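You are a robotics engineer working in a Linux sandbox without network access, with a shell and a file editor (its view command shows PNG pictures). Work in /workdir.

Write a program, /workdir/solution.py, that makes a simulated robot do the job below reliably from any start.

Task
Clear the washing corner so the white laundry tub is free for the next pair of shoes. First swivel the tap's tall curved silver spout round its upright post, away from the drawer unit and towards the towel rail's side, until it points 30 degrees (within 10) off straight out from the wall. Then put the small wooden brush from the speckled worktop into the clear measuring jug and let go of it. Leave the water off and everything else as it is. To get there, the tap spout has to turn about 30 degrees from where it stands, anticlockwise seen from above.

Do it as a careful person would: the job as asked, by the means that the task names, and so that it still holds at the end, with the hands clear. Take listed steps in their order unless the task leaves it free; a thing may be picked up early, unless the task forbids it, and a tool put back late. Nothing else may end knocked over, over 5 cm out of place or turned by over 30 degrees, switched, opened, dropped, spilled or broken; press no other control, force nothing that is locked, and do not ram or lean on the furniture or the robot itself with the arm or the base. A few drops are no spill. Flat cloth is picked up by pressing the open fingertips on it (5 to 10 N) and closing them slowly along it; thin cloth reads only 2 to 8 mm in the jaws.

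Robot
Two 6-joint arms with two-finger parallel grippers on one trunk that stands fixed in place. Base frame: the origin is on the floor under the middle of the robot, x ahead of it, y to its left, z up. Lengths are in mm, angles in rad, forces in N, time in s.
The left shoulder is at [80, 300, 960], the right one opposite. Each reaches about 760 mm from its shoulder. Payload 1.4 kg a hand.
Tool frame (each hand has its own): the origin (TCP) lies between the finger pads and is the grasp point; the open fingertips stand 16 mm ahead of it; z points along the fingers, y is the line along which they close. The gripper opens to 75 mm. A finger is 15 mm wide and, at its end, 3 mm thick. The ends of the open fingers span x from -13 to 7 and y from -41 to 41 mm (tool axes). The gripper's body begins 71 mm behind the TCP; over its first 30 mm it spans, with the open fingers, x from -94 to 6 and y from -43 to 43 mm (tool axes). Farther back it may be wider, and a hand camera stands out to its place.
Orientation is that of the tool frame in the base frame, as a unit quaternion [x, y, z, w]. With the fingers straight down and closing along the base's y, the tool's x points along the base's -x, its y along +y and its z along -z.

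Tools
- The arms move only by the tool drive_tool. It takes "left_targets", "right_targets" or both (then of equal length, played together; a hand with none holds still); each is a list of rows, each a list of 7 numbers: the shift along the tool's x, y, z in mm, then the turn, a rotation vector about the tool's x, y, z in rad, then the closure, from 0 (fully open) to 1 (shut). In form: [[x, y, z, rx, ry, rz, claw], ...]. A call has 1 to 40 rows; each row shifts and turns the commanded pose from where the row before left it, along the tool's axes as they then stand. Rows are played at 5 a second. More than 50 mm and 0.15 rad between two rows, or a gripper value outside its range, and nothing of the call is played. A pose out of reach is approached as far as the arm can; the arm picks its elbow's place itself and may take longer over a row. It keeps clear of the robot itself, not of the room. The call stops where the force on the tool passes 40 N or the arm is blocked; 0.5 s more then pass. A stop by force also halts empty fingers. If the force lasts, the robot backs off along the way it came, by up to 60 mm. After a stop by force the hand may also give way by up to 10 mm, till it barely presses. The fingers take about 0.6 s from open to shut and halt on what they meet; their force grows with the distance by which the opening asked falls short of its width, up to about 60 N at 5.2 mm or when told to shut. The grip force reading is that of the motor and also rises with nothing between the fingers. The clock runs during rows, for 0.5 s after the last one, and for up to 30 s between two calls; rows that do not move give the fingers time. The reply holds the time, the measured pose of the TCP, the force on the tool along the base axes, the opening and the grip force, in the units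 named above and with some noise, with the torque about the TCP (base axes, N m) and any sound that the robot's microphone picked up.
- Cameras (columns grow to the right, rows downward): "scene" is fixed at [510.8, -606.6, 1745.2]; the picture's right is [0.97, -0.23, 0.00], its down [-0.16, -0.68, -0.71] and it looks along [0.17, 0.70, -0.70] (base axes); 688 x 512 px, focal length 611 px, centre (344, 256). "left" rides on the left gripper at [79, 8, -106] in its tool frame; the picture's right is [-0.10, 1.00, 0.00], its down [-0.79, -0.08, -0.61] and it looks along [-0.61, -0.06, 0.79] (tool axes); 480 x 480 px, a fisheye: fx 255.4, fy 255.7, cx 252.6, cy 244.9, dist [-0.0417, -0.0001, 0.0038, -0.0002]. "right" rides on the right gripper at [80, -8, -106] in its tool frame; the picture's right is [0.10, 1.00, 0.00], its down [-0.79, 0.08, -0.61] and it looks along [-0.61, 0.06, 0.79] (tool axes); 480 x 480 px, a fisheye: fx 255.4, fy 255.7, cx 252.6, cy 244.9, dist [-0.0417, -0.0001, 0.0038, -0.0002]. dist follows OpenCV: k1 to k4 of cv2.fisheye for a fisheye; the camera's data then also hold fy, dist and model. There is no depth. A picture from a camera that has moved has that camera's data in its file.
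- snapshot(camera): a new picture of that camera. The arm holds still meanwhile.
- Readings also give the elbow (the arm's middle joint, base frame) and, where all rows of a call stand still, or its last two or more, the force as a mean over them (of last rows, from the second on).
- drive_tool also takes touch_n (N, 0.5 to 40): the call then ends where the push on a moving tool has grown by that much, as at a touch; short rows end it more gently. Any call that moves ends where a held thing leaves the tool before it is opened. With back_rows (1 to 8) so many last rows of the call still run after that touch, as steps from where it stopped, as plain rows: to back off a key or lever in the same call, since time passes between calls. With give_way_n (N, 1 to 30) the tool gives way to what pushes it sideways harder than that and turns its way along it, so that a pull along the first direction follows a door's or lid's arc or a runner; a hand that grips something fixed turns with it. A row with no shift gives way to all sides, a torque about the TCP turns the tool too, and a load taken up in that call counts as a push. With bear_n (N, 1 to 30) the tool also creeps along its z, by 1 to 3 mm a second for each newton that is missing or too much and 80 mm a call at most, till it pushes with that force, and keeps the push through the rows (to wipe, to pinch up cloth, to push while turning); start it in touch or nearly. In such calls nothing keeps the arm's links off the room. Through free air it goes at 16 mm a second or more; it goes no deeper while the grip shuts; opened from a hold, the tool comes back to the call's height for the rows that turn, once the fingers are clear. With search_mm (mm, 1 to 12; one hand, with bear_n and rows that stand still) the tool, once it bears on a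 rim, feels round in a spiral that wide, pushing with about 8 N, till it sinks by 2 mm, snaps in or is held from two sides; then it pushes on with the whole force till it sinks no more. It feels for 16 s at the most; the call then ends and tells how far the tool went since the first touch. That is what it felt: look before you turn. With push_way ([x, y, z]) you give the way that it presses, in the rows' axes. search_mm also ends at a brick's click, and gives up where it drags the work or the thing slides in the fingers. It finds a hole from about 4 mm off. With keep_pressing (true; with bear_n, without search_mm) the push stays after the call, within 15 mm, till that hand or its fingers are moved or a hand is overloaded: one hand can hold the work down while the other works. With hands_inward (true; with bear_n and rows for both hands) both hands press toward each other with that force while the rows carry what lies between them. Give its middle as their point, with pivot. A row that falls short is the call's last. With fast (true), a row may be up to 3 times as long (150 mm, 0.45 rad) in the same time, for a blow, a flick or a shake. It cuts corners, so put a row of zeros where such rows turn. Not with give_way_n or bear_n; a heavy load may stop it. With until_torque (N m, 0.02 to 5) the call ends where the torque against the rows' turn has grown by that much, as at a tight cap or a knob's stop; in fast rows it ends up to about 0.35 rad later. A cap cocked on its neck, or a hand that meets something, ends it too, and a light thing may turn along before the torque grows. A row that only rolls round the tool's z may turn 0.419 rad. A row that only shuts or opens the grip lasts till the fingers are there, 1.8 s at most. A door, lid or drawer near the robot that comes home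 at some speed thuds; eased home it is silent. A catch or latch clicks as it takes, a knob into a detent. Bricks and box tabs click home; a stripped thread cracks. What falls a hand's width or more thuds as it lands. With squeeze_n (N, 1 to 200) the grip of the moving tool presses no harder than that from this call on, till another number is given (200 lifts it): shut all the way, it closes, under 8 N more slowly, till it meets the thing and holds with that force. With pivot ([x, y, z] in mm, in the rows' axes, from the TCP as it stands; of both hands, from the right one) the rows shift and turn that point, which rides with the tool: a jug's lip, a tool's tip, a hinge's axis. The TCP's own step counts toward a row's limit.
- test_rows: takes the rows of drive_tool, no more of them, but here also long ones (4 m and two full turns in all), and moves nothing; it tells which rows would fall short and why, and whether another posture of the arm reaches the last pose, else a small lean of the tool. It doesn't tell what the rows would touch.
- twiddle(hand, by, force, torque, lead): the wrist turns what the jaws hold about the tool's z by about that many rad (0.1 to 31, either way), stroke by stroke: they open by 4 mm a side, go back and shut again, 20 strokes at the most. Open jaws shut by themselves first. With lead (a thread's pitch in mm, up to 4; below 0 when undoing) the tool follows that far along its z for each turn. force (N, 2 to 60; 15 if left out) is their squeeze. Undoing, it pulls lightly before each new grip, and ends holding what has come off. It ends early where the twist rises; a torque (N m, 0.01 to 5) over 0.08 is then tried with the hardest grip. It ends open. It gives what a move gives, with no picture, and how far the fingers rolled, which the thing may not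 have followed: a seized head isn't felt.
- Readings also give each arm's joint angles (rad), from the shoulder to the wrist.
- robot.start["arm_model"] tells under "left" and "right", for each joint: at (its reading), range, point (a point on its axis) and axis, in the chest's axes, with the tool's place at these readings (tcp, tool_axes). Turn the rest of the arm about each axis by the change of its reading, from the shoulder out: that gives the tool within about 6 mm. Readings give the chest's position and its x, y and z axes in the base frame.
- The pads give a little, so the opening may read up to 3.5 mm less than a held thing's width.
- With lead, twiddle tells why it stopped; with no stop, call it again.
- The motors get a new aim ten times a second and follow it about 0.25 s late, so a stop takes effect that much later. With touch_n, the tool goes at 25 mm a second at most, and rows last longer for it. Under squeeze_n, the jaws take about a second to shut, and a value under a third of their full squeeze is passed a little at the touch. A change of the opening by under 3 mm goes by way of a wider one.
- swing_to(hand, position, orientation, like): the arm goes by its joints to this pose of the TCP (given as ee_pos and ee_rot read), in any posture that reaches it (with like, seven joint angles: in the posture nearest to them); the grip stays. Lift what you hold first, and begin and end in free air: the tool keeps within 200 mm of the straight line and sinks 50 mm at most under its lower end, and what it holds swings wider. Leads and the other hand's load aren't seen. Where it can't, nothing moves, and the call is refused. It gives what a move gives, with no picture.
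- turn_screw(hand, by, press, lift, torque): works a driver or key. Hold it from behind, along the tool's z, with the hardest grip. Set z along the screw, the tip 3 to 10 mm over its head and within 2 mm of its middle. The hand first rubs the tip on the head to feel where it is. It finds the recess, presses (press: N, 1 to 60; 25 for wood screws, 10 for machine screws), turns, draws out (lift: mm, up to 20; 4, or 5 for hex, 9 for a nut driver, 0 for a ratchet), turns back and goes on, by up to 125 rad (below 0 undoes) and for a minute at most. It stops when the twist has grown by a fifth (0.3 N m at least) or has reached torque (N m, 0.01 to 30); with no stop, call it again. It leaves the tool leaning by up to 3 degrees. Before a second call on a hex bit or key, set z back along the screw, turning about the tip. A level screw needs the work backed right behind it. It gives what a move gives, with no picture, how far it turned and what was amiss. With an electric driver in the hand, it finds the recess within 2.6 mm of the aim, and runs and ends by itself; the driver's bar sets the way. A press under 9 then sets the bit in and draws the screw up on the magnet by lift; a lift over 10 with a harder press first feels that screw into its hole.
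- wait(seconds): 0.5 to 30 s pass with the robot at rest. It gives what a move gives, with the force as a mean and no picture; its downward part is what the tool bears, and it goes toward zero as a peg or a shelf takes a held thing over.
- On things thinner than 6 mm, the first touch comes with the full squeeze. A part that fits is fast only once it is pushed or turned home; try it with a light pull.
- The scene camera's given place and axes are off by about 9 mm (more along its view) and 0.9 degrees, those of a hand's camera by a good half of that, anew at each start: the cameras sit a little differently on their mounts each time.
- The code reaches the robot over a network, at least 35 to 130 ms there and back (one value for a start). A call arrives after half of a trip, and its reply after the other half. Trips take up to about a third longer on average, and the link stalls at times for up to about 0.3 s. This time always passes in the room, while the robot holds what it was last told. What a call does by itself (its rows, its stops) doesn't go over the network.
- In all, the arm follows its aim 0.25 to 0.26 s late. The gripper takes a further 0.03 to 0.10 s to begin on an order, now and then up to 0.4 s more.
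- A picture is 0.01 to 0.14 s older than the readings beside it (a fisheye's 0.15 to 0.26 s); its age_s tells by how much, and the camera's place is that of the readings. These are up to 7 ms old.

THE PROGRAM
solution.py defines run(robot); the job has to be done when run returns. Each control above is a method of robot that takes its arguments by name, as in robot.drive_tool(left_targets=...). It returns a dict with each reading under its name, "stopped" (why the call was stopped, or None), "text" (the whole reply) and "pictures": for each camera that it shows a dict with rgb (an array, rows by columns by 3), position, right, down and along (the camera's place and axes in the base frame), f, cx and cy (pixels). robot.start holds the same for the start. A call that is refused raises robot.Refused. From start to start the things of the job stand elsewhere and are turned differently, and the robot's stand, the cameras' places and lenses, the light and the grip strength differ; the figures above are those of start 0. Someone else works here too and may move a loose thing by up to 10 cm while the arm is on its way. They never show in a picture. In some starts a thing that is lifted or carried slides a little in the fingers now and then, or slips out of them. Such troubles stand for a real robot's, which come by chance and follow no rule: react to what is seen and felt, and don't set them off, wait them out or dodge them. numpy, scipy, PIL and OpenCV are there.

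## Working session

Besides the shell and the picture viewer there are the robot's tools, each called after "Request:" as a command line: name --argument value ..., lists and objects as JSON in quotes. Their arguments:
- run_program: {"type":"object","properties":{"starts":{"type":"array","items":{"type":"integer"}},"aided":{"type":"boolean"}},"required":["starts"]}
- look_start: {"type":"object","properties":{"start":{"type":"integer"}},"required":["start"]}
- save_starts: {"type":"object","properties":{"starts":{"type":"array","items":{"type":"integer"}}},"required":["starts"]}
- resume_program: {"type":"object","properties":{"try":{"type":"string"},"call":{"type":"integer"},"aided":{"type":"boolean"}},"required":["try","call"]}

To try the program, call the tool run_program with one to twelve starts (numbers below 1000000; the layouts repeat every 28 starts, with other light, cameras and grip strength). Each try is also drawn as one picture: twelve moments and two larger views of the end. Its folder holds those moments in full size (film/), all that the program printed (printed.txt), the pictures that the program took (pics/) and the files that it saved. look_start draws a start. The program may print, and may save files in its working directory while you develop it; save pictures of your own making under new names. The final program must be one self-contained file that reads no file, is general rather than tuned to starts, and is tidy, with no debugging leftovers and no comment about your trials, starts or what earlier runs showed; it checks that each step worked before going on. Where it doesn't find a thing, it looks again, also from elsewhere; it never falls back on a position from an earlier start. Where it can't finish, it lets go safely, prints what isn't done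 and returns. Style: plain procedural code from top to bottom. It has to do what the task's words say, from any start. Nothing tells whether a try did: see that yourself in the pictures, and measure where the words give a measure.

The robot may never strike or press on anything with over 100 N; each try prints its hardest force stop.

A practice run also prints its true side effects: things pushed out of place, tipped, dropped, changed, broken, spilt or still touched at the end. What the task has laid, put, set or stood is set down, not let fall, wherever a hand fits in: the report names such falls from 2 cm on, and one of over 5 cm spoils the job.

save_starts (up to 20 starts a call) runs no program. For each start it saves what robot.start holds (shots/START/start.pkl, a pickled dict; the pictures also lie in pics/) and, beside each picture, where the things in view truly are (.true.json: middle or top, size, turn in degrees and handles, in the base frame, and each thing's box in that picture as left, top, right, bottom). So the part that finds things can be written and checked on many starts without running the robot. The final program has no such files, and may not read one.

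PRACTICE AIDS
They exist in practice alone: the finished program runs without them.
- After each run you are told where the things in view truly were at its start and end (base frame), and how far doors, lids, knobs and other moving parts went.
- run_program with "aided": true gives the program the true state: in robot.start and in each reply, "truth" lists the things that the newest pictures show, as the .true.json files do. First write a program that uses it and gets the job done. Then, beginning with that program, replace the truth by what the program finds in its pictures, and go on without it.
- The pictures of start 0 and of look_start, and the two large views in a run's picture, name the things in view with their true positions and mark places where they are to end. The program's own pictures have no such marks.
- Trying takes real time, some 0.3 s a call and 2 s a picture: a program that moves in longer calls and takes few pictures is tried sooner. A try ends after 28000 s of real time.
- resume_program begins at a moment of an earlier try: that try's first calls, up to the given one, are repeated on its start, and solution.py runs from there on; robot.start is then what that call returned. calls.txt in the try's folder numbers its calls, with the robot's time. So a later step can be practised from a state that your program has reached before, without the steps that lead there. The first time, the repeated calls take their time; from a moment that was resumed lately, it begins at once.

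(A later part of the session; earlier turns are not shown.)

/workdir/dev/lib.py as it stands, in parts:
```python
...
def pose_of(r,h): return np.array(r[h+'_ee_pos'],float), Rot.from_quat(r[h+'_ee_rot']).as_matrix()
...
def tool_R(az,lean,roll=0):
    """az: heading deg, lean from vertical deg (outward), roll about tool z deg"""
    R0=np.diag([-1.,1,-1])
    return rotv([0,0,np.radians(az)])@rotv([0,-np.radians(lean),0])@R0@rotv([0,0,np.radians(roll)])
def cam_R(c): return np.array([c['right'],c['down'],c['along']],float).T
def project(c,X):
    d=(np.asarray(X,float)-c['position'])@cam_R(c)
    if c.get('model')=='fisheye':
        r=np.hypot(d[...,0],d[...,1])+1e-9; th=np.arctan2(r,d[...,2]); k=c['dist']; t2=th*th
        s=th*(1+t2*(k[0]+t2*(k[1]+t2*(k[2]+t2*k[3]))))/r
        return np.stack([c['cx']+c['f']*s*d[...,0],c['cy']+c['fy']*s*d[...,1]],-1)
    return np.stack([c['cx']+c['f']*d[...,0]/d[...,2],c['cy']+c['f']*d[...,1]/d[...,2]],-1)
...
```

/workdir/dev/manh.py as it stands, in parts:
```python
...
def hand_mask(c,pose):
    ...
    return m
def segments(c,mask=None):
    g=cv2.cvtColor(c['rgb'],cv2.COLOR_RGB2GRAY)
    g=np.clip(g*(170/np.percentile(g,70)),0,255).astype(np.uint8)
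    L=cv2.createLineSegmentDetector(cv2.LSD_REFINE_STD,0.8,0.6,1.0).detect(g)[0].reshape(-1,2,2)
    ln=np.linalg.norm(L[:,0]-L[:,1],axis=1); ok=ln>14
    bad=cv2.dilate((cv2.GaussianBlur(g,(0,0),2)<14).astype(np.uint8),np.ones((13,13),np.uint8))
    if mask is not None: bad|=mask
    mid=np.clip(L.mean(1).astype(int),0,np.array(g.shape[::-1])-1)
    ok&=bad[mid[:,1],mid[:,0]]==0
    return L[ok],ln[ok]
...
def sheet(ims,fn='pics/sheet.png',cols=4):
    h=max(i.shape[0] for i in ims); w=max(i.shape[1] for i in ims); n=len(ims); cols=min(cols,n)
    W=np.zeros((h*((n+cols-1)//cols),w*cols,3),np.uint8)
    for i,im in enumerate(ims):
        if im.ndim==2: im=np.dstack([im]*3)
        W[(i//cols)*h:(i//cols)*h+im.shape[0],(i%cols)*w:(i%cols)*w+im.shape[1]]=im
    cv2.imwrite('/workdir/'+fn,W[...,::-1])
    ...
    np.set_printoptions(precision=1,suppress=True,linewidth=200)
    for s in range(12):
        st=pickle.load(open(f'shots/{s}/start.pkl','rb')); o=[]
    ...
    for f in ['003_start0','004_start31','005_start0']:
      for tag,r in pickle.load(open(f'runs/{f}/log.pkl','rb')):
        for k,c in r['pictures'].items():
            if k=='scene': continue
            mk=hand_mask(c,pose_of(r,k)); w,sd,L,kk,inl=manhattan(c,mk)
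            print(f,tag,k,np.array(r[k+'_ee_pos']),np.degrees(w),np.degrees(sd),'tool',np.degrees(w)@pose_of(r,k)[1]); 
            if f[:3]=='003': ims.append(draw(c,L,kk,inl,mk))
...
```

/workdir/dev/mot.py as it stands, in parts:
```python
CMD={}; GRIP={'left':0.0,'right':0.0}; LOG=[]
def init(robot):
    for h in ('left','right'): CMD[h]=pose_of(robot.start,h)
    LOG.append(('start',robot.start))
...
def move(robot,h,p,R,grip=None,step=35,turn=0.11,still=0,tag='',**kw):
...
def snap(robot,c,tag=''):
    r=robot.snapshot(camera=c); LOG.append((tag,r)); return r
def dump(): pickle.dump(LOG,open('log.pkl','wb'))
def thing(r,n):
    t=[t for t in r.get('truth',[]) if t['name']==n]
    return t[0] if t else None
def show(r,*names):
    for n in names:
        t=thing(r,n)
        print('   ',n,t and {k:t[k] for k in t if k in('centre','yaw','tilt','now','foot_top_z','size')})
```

View /workdir/pics/sheet.png

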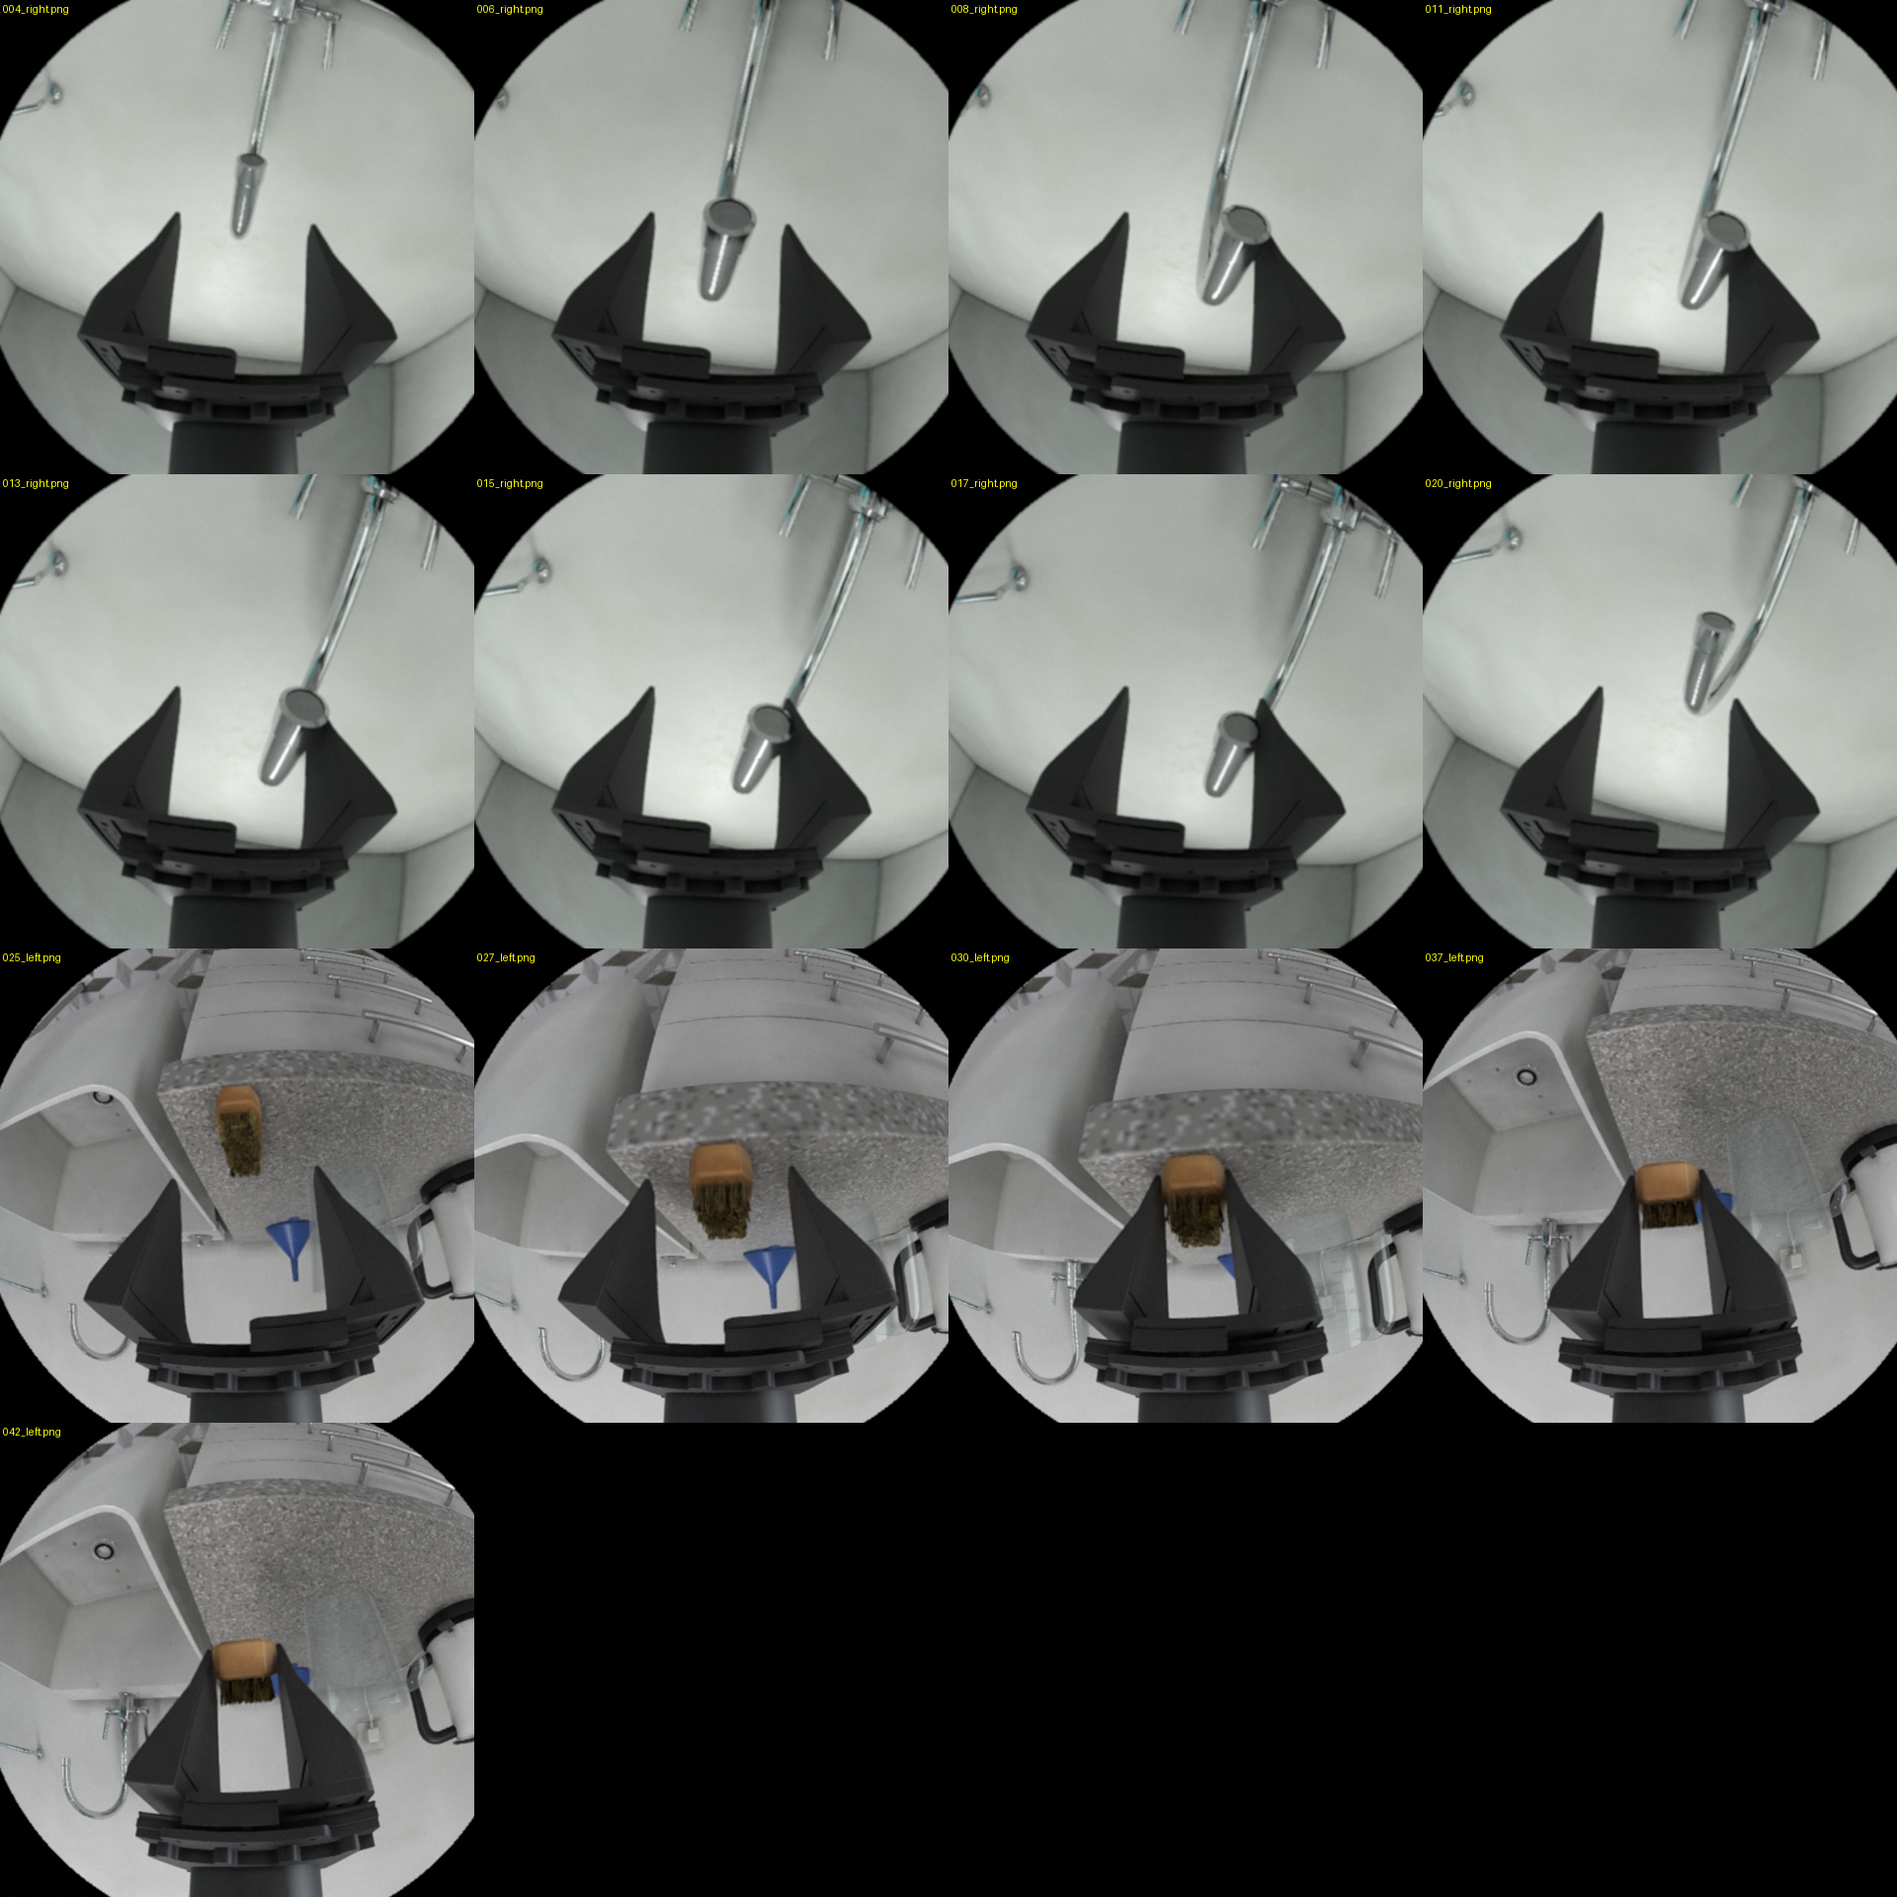

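```bash
cd /workdir; python3 - <<'E'
s=open('dev/manh.py').read()
s=s.replace("""      for tag,r in pickle.load(open(f'runs/{f}/log.pkl','rb')):
""","""      LOG=pickle.load(open(f'runs/{f}/log.pkl','rb')); st=LOG[0][1]
      for tag,r in LOG:
""").replace("mk=hand_mask(c,pose_of(r,k))","ps=tool_from_cam(st,k,c); mk=hand_mask(c,ps)").replace("np.array(r[k+'_ee_pos'])","ps[0]").replace("pose_of(r,k)[1]","ps[1]").replace("for s in range(12):","for s in range(0):")
s=s.replace("def segments(","""def tool_from_cam(st,k,c):
    p0,R0=pose_of(st,k); c0=st['pictures'][k]
    Rtc=R0.T@cam_R(c0); ptc=R0.T@(c0['position']-p0)
    R=cam_R(c)@Rtc.T
    return c['position']-R@ptc,R
def segments(""")
open('dev/manh.py','w').write(s)
E
rm pics/sheet.png; python3 dev/manh.py
```

```text
003_start0 start right [ 396.3 -300.2  884.2] [-0.7 -2.4 -1.8] [0.2 0.1 0.2] tool [ 0.7 -2.4  1.7]
003_start0 start left [397.4 300.2 884.9] [ 0.9  0.2 -3.1] [0.2 0.1 0.2] tool [-0.9  0.2  3.1]
003_start0 v1 left [ 478.5  180.7 1102. ] [ 2.6 -0.1 -1. ] [0.3 0.2 0.2] tool [-1.7  0.6  2.2]
003_start0 v2 left [ 499.9  177.5 1116.8] [ 3.2  0.2 -0.4] [0.2 0.2 0.3] tool [-1.4  1.1  2.7]
003_start0 v3 left [ 595.8  159.1 1132. ] [ 2.3  0.6 -0.5] [0.3 0.2 0.3] tool [-0.6  1.2  2. ]
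003_start0 v4 left [446.9 200.7 998.4] [ 3.1 -0.2 -1.1] [0.2 0.2 0.2] tool [-1.4  0.6  2.9]
003_start0 r1 right [ 599.4 -300.7 1088.9] [ 2.4 -2.3 -1. ] [0.3 0.2 0.1] tool [-0.3 -2.3  2.6]
003_start0 r2 right [ 697.5 -262.  1088.8] [ 2.6 -2.  -0.7] [0.2 0.4 0.4] tool [ 0.7 -2.   2.6]
003_start0 r3 right [ 548.7 -152.3 1081. ] [ 0.5 -1.  -1.9] [0.2 0.2 0.1] tool [ 1.7 -1.1  0.9]
004_start31 start right [ 397.8 -297.2  884.6] [-0.2  1.6  3.4] [0.2 0.1 0.2] tool [ 0.2  1.7 -3.4]
004_start31 start left [396.8 301.2 885.6] [0.9 0.1 1.8] [0.2 0.2 0.2] tool [-0.9  0.1 -1.8]
004_start31  right [ 705.4 -346.4 1071.9] [-2.9  1.6 -1. ] [0.2 0.4 0.4] tool [ 0.2  1.5 -3.1]
004_start31  right [ 795.5 -349.2 1097.9] [-2.6  2.1 -1.5] [0.2 0.5 0.1] tool [ 0.7  2.  -3. ]
004_start31  right [ 794.  -373.  1097.6] [-2.2 -1.4 -2.4] [0.2 0.8 0.5] tool [ 1.7 -1.5 -2.6]
004_start31  right [ 797.4 -398.7 1096.2] [-2.2  1.5 -1. ] [0.2 0.4 0.4] tool [ 0.3  1.3 -2.5]
004_start31  right [ 804.6 -429.  1097.4] [-2.1  1.9 -0.8] [0.2 0.4 0.4] tool [ 0.2  1.6 -2.5]
004_start31  right [ 810.4 -444.6 1106.9] [-1.8  4.6 -0.8] [0.2 0.4 0.4] tool [-0.   4.3 -2.6]
004_start31  right [ 815.2 -447.7 1077.9] [-2.2  2.4 -0.7] [0.2 0.4 0.4] tool [ 0.1  2.1 -2.7]
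004_start31  right [ 740.5 -429.2 1064.5] [-2.8 -1.8 -1.3] [0.2 0.4 0.2] tool [ 0.6 -2.2 -2.7]
004_start31  left [460.6  21.5 963. ] [0.9 0.1 2.2] [0.2 0.2 0.1] tool [-1.9  0.1 -1.4]
004_start31  left [484.   18.6 896.2] [ 0.7 -0.4  2.1] [0.2 0.2 0.1] tool [-1.7 -0.4 -1.4]
004_start31  left [483.2  19.2 891.3] [ 0.9 -0.2  2.1] [0.2 0.2 0.1] tool [-1.8 -0.2 -1.4]
004_start31  left [ 482.4   20.9 1011.9] [1.1 0.  2.2] [0.2 0.3 0.1] tool [-2.1  0.  -1.4]
004_start31  left [ 482.4   20.8 1012. ] [1.  0.1 2.2] [0.2 0.3 0.1] tool [-1.9  0.1 -1.5]
005_start0 start right [ 396.3 -300.2  884.2] [-0.7 -2.4 -1.8] [0.2 0.1 0.2] tool [ 0.7 -2.4  1.7]
005_start0 start left [397.4 300.2 884.9] [ 0.9  0.2 -3.1] [0.2 0.1 0.2] tool [-0.9  0.2  3.1]
005_start0  left [482.5  69.9 892. ] [ 3.  -0.3 -1.8] [0.1 0.2 0.1] tool [-1.7 -0.3  3.1]
005_start0  left [ 481.6   70.6 1010. ] [ 1.8  1.  -2. ] [0.3 0.3 0.1] tool [-0.5  1.   2.6]
005_start0  left [ 481.4   70.3 1009.8] [ 3.3 -0.5 -0.1] [0.2 0.3 0.2] tool [-1.7 -0.5  2.9]
005_start0  left [ 482.4   70.9 1113.9] [ 3.1 -0.3 -0.6] [0.2 0.3 0.2] tool [-1.1  0.3  3. ]
005_start0  left [ 646.5  159.3 1129. ] [2.8 0.2 0.1] [0.2 0.3 0.3] tool [-1.4  0.8  2.3]
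005_start0  left [ 645.7  158.9 1023.1] [3.1 0.2 0.1] [0.2 0.3 0.5] tool [-1.6  0.8  2.5]
005_start0  left [ 620.8  160.4 1121.1] [ 3.  -0.4  0.1] [0.2 0.3 0.3] tool [-1.6  0.3  2.6]
```

View /workdir/pics/sheet.png

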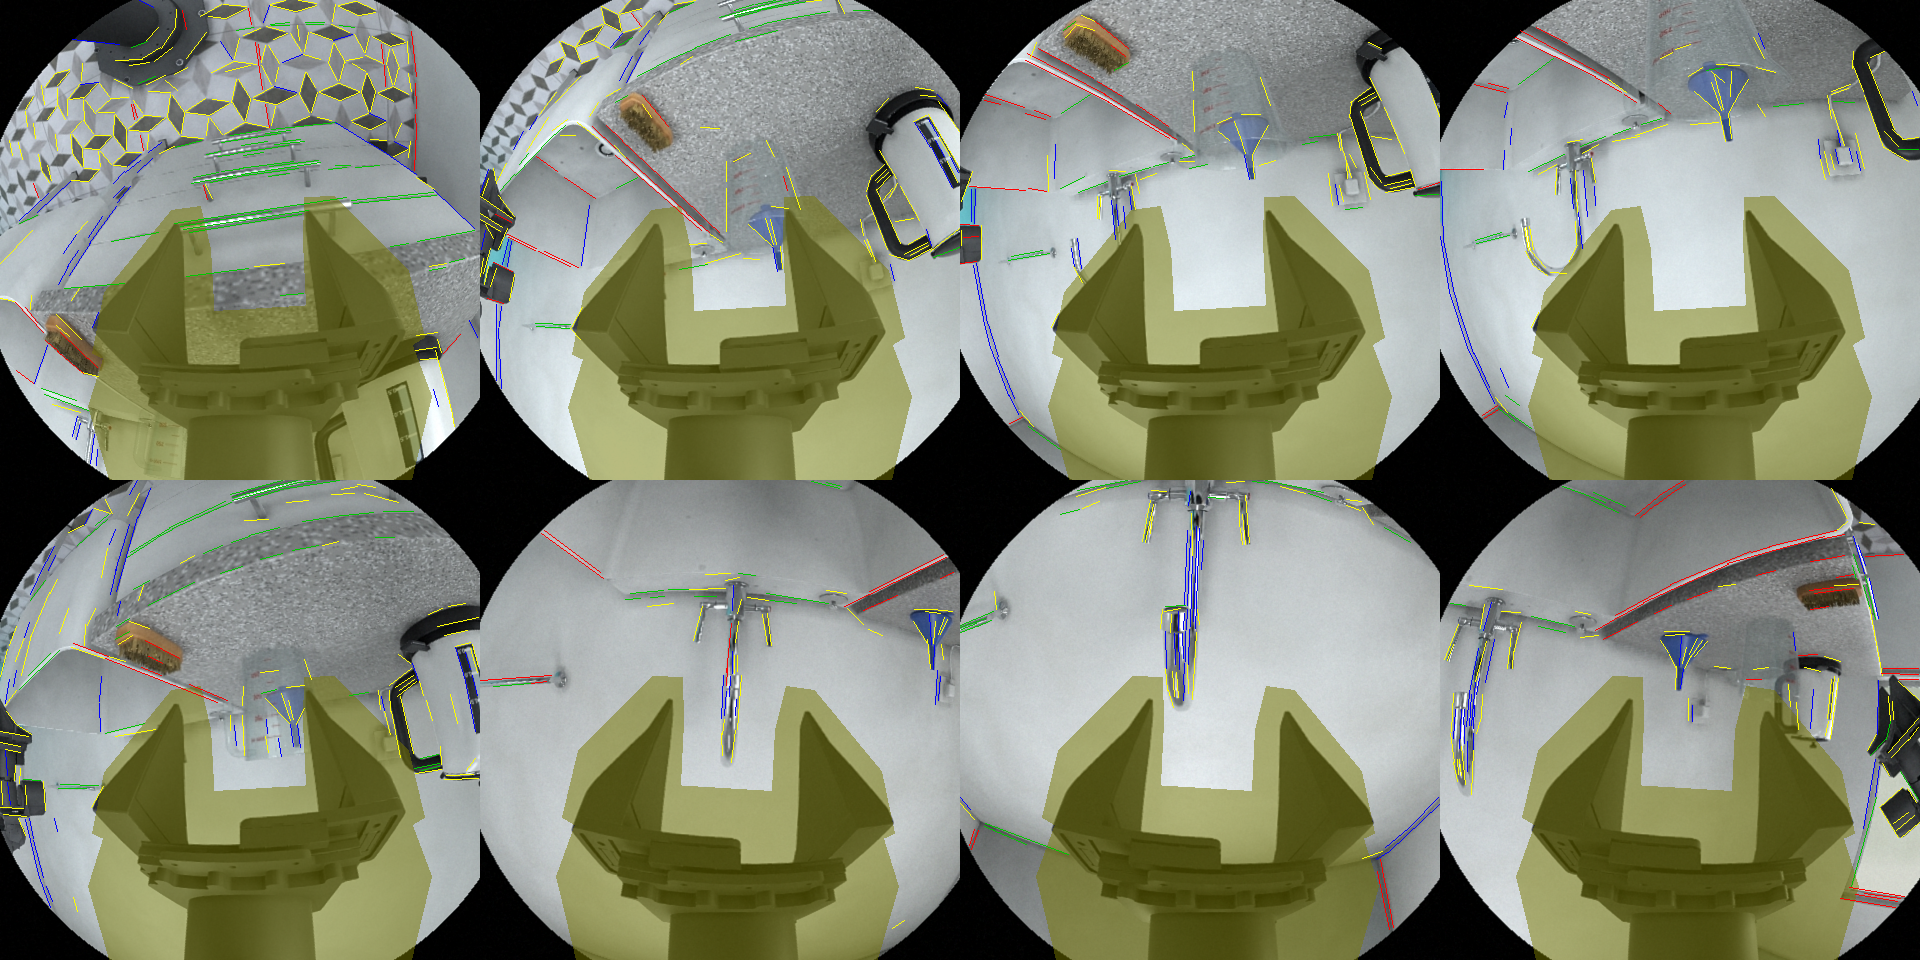

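```bash
cd /workdir; cat > dev/cues.py <<'E'
import sys; sys.path.insert(0,'/workdir/dev')
from manh import *
def cues(rgb,s=2.0):
    f=rgb.astype(np.float32)+4
    l=np.log(cv2.GaussianBlur(f,(0,0),s))
    t=l[...,1]-l[...,0]; u=l[...,2]-l[...,1]
    g=np.log(f.mean(2)); h=np.abs(g-cv2.GaussianBlur(g,(0,0),2.0)); h=np.log(cv2.GaussianBlur(h,(0,0),4)+0.003)
    return t,u,h
def vis(a,rng,c=None):
    c=np.median(a[100:250,150:350]) if c is None else c
    return np.clip(128+(a-c)/rng*127,0,255).astype(np.uint8)
if __name__=='__main__':
    ims=[]
    L=[r['pictures'] for t,r in pickle.load(open('runs/003_start0/log.pkl','rb')) if r['pictures']]
    P=[L[1]['left'],L[2]['left'],pickle.load(open('shots/2/start.pkl','rb'))['pictures']['scene']]
    for c in P:
        rgb=c['rgb'][:480,100:580] if c['rgb'].shape[1]>480 else c['rgb']
        t,u,h=cues(rgb)
        ims+=[rgb,vis(t,0.06),vis(u,0.06),vis(h,1.0)]
    sheet(ims)
E
rm pics/sheet.png; python3 dev/cues.py
```

```text
(no output)
```

View /workdir/pics/sheet.png

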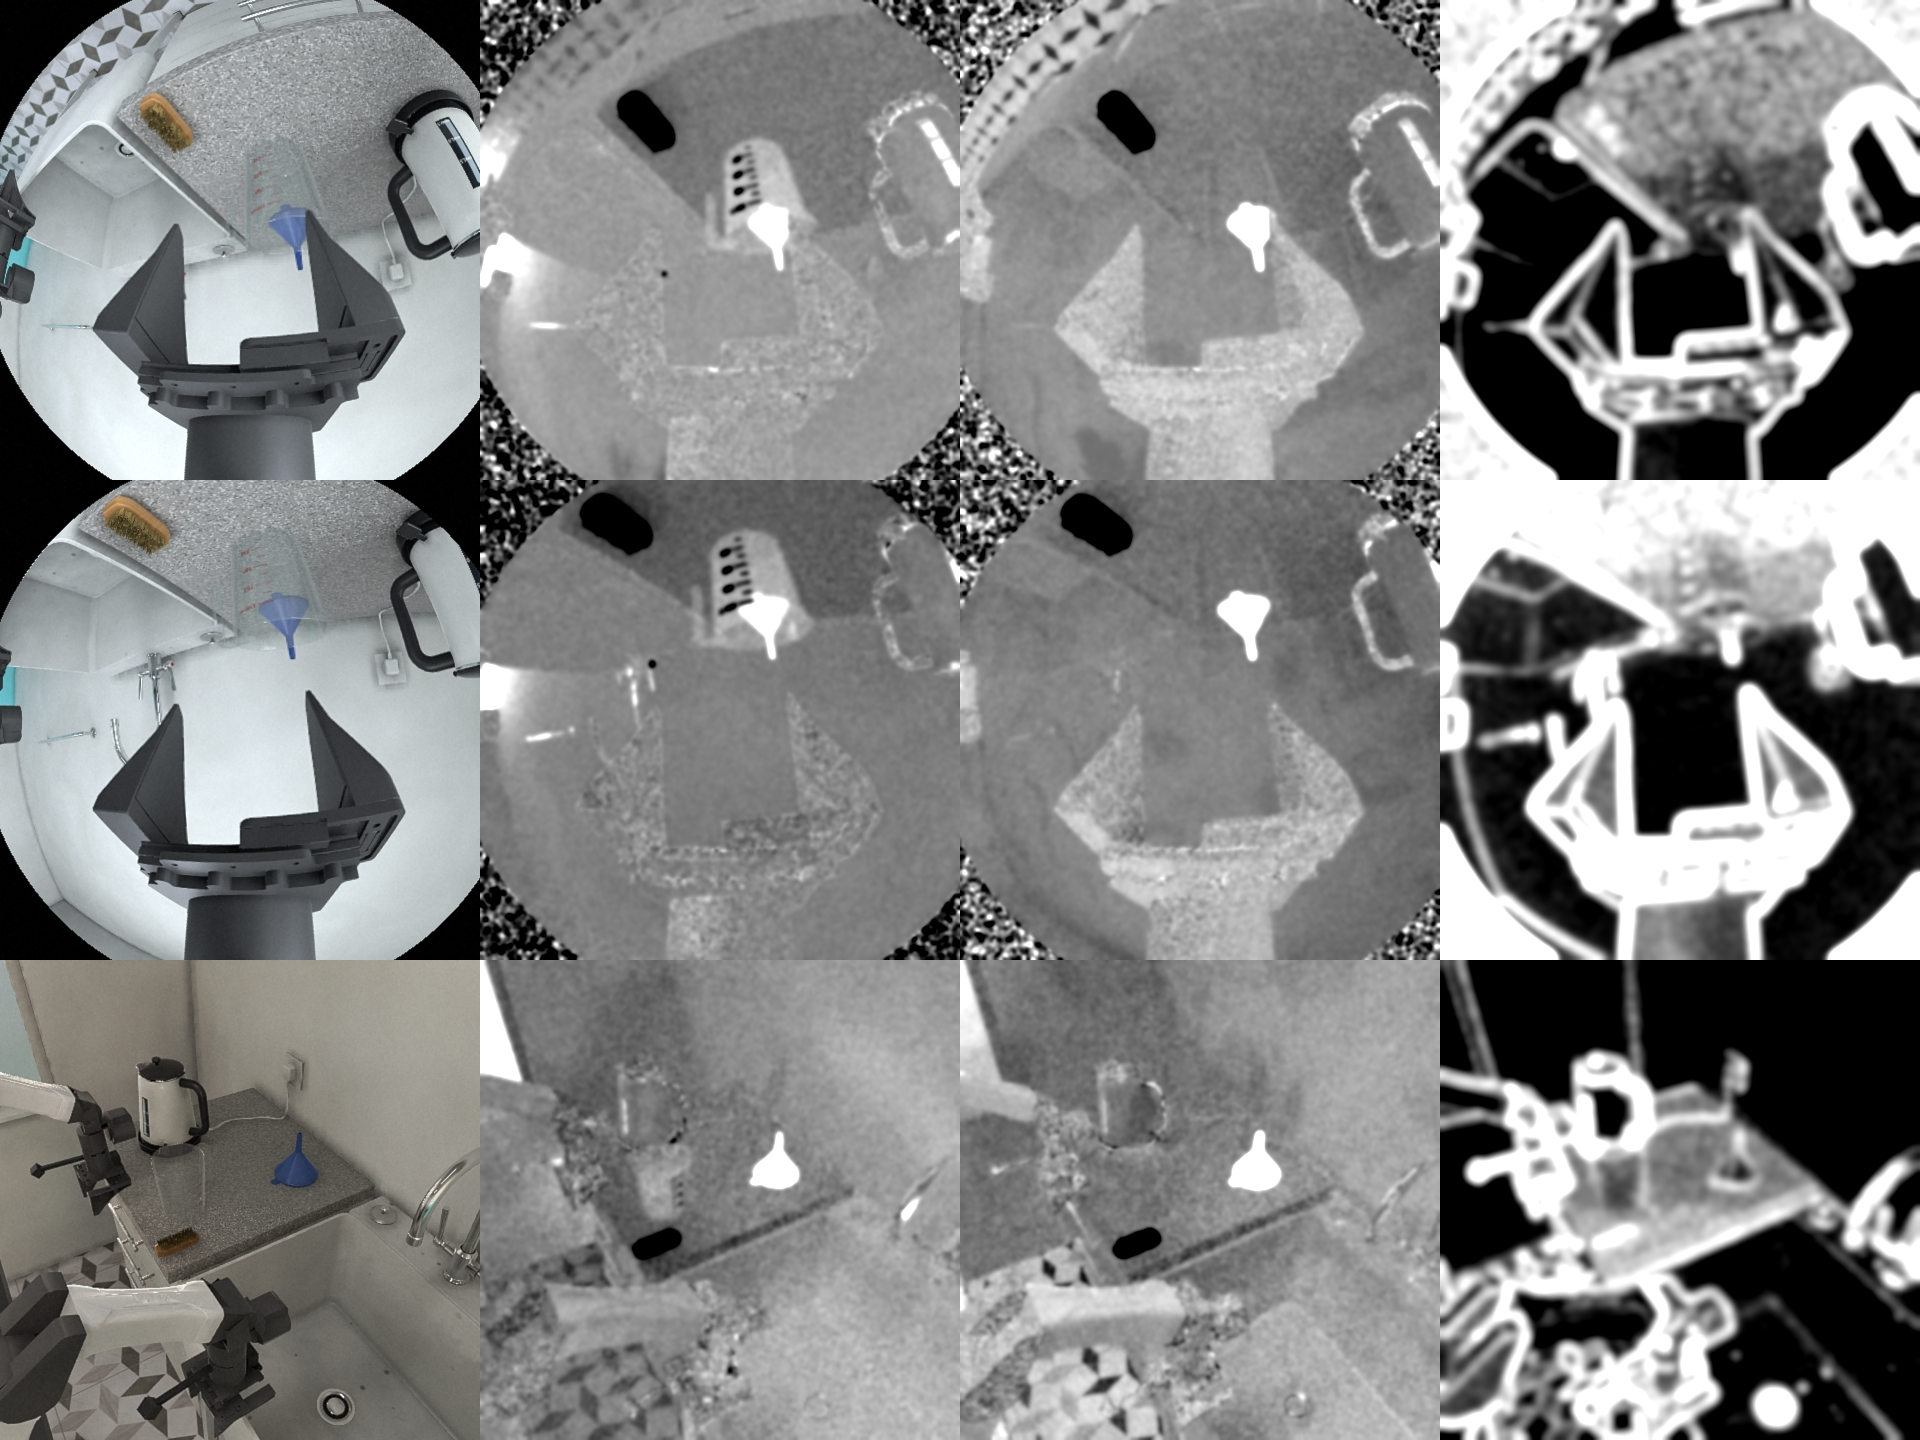

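```bash
cd /workdir
cat > dev/g.py <<'E'
import sys; sys.path.insert(0,'/workdir/dev')
from manh import *
ims=[]
for s,h in ((14,'right'),(20,'left'),(33,'left')):
    st=pickle.load(open(f'shots/{s}/start.pkl','rb')); c=st['pictures']['scene']; p,R=pose_of(st,h)
    u=project(c,p+R@[-20,0,-90]); k=4
    M=np.array([[k,0,320-k*u[0]],[0,k,320-k*u[1]]],float)
    im=cv2.warpAffine(((c['rgb']/255.)**0.55*255).astype(np.uint8),M,(640,640),flags=cv2.INTER_CUBIC)
    def ln(a,b,col):
        q=project(c,p+np.array([a,b],float)@R.T)@M[:,:2].T+M[:,2]; cv2.line(im,tuple(q[0].astype(int)),tuple(q[1].astype(int)),col,1)
    for y in (-43,43):
        P=[[6,y,-71],[-94,y,-71],[-94,y,-101],[6,y,-101]]
        for i in range(4): ln(P[i],P[(i+1)%4],(255,0,0))
        ln([7,y*.92,16],[-13,y*.92,16],(0,255,0))
    ln([79,0,-106],[0,0,0],(255,255,0))
    ims.append(im)
sheet(ims)
E
rm pics/sheet.png; python3 dev/g.py
```

```text
(no output)
```

View /workdir/pics/sheet.png

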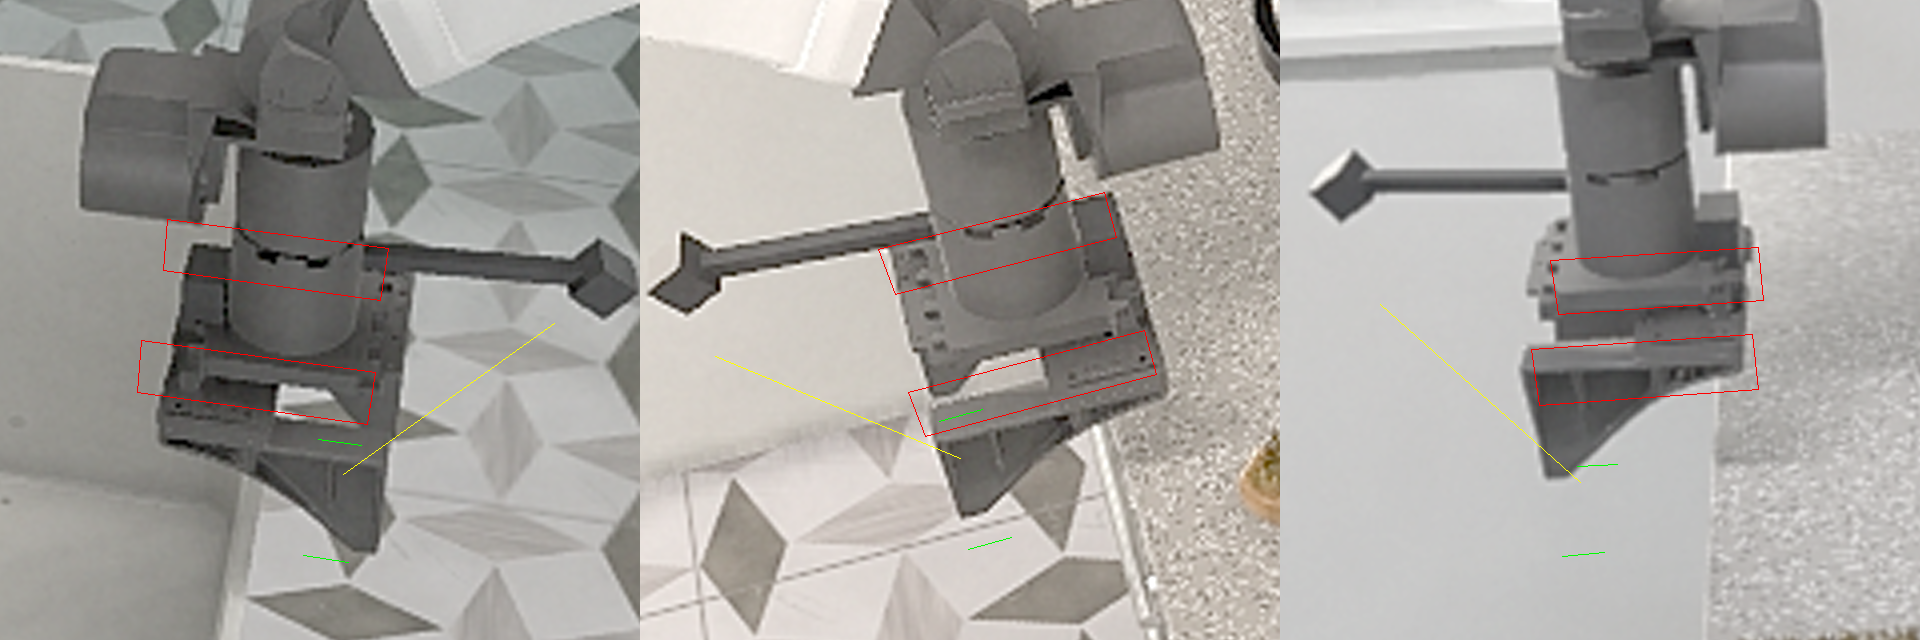

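```bash
cd /workdir; cat > dev/e4.py <<'E'
def settle(robot,h,p,tol=2.5,n=3,tag='settle'):
    r=LAST[h]
    for _ in range(n):
        e=np.asarray(p)-pose_of(r,h)[0]
        if np.linalg.norm(e)<tol: break
        r=move(robot,h,CMD[h][0]+e,CMD[h][1],tag=tag)
    return r
def push_pose(piv,th,side,z,depth=8):
    a=np.radians(th); n=piv[:2]+[-190*np.cos(a),-190*np.sin(a)]
    d=n-[60,-300]; rad=np.linalg.norm(d); az=np.arctan2(d[1],d[0])-np.arcsin(side/rad)
    dz=z-960; tip=min(np.sqrt(rad**2-side**2)+depth,20+np.sqrt(773**2-dz**2))
    R=tool_R(np.degrees(az),90+8.9+np.degrees(np.arctan2(dz,tip-20)))
    return np.array([60+tip*np.cos(az),-300+tip*np.sin(az),z])-R@[-3,0,16],R
def run(robot):
    init(robot)
    tap=thing(robot.start,'tap spout'); piv=np.array(tap['pivot'])
    br=thing(robot.start,'suede brush'); jug=thing(robot.start,'measuring jug')
    a=np.radians(jug['yaw']); J=np.array(jug['centre'])-14.4*np.array([np.cos(a),np.sin(a),0])
    move(robot,'right',[397,-300,1050],tool_R(0,10),tag='up')
    move(robot,'right',[600,-300,1080],tool_R(0,60),tag='T1'); snap(robot,'right','T1')
    def views(k):
        move(robot,'right',[700,piv[1]+130,1100],tool_R(-25,80),tag='T2'); snap(robot,'right','T2'+k)
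        move(robot,'right',[700,piv[1]-130,1100],tool_R(25,80),tag='T3'); snap(robot,'right','T3'+k)
    views('')
    p,R=push_pose(piv,0,0,1100)
    move(robot,'right',p-R@[0,0,70],R,tag='pre'); snap(robot,'right','Tpre')
    move(robot,'right',p,R,step=15,tag='in')
    for th in (0,8,16,22,26,30):
        p,R=push_pose(piv,th,25,1100)
        r=move(robot,'right',p,R,step=6,tag='push%d'%th); print(r['right_joint angles'])
    snap(robot,'right','Tend'); show(LOG[-1][1],'tap spout')
    p,R=push_pose(piv,33,25,1100)
    r=move(robot,'right',p,R,step=6,tag='push33'); print(r['right_joint angles'])
    snap(robot,'right','Tend2'); show(LOG[-1][1],'tap spout')
    move(robot,'right',p+R@[0,20,-10],R,step=10,tag='off')
    move(robot,'right',p+R@[0,20,-90],R,step=20,tag='out'); snap(robot,'right','Tout')
    views('b')
    move(robot,'right',[450,-380,1080],tool_R(-10,50),tag='back')
    move(robot,'left',[397,300,1060],tool_R(0,15),tag='up')
    move(robot,'left',[460,200,1130],tool_R(-15,25),tag='L1'); snap(robot,'left','L1')
    move(robot,'left',[480,20,1130],tool_R(5,40),tag='L2'); snap(robot,'left','L2')
    move(robot,'left',[480,330,1130],tool_R(-35,40),tag='L3'); snap(robot,'left','L3')
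    snap(robot,'scene','S')
    az=np.degrees(np.arctan2(J[1]-300,J[0]-60)); u=np.array([np.cos(np.radians(az)),np.sin(np.radians(az)),0])
    move(robot,'left',np.r_[J[:2],1130]-130*u,tool_R(az,55),tag='J1'); snap(robot,'left','J1')
    move(robot,'left',np.r_[J[:2],1130]-15*u,tool_R(az,78),tag='J2'); snap(robot,'left','J2')
    move(robot,'left',[460,250,1100],tool_R(-15,25),tag='L4')
    move(robot,'left',[490,250,1020],tool_R(-15,15,90),tag='L5'); snap(robot,'left','L5')
    move(robot,'left',[490,250,1020],tool_R(-15,15,-90),tag='L6'); snap(robot,'left','L6')
    dump()
E
cat dev/lib.py dev/mot.py dev/e4.py > solution.py
```

```text
(no output)
```

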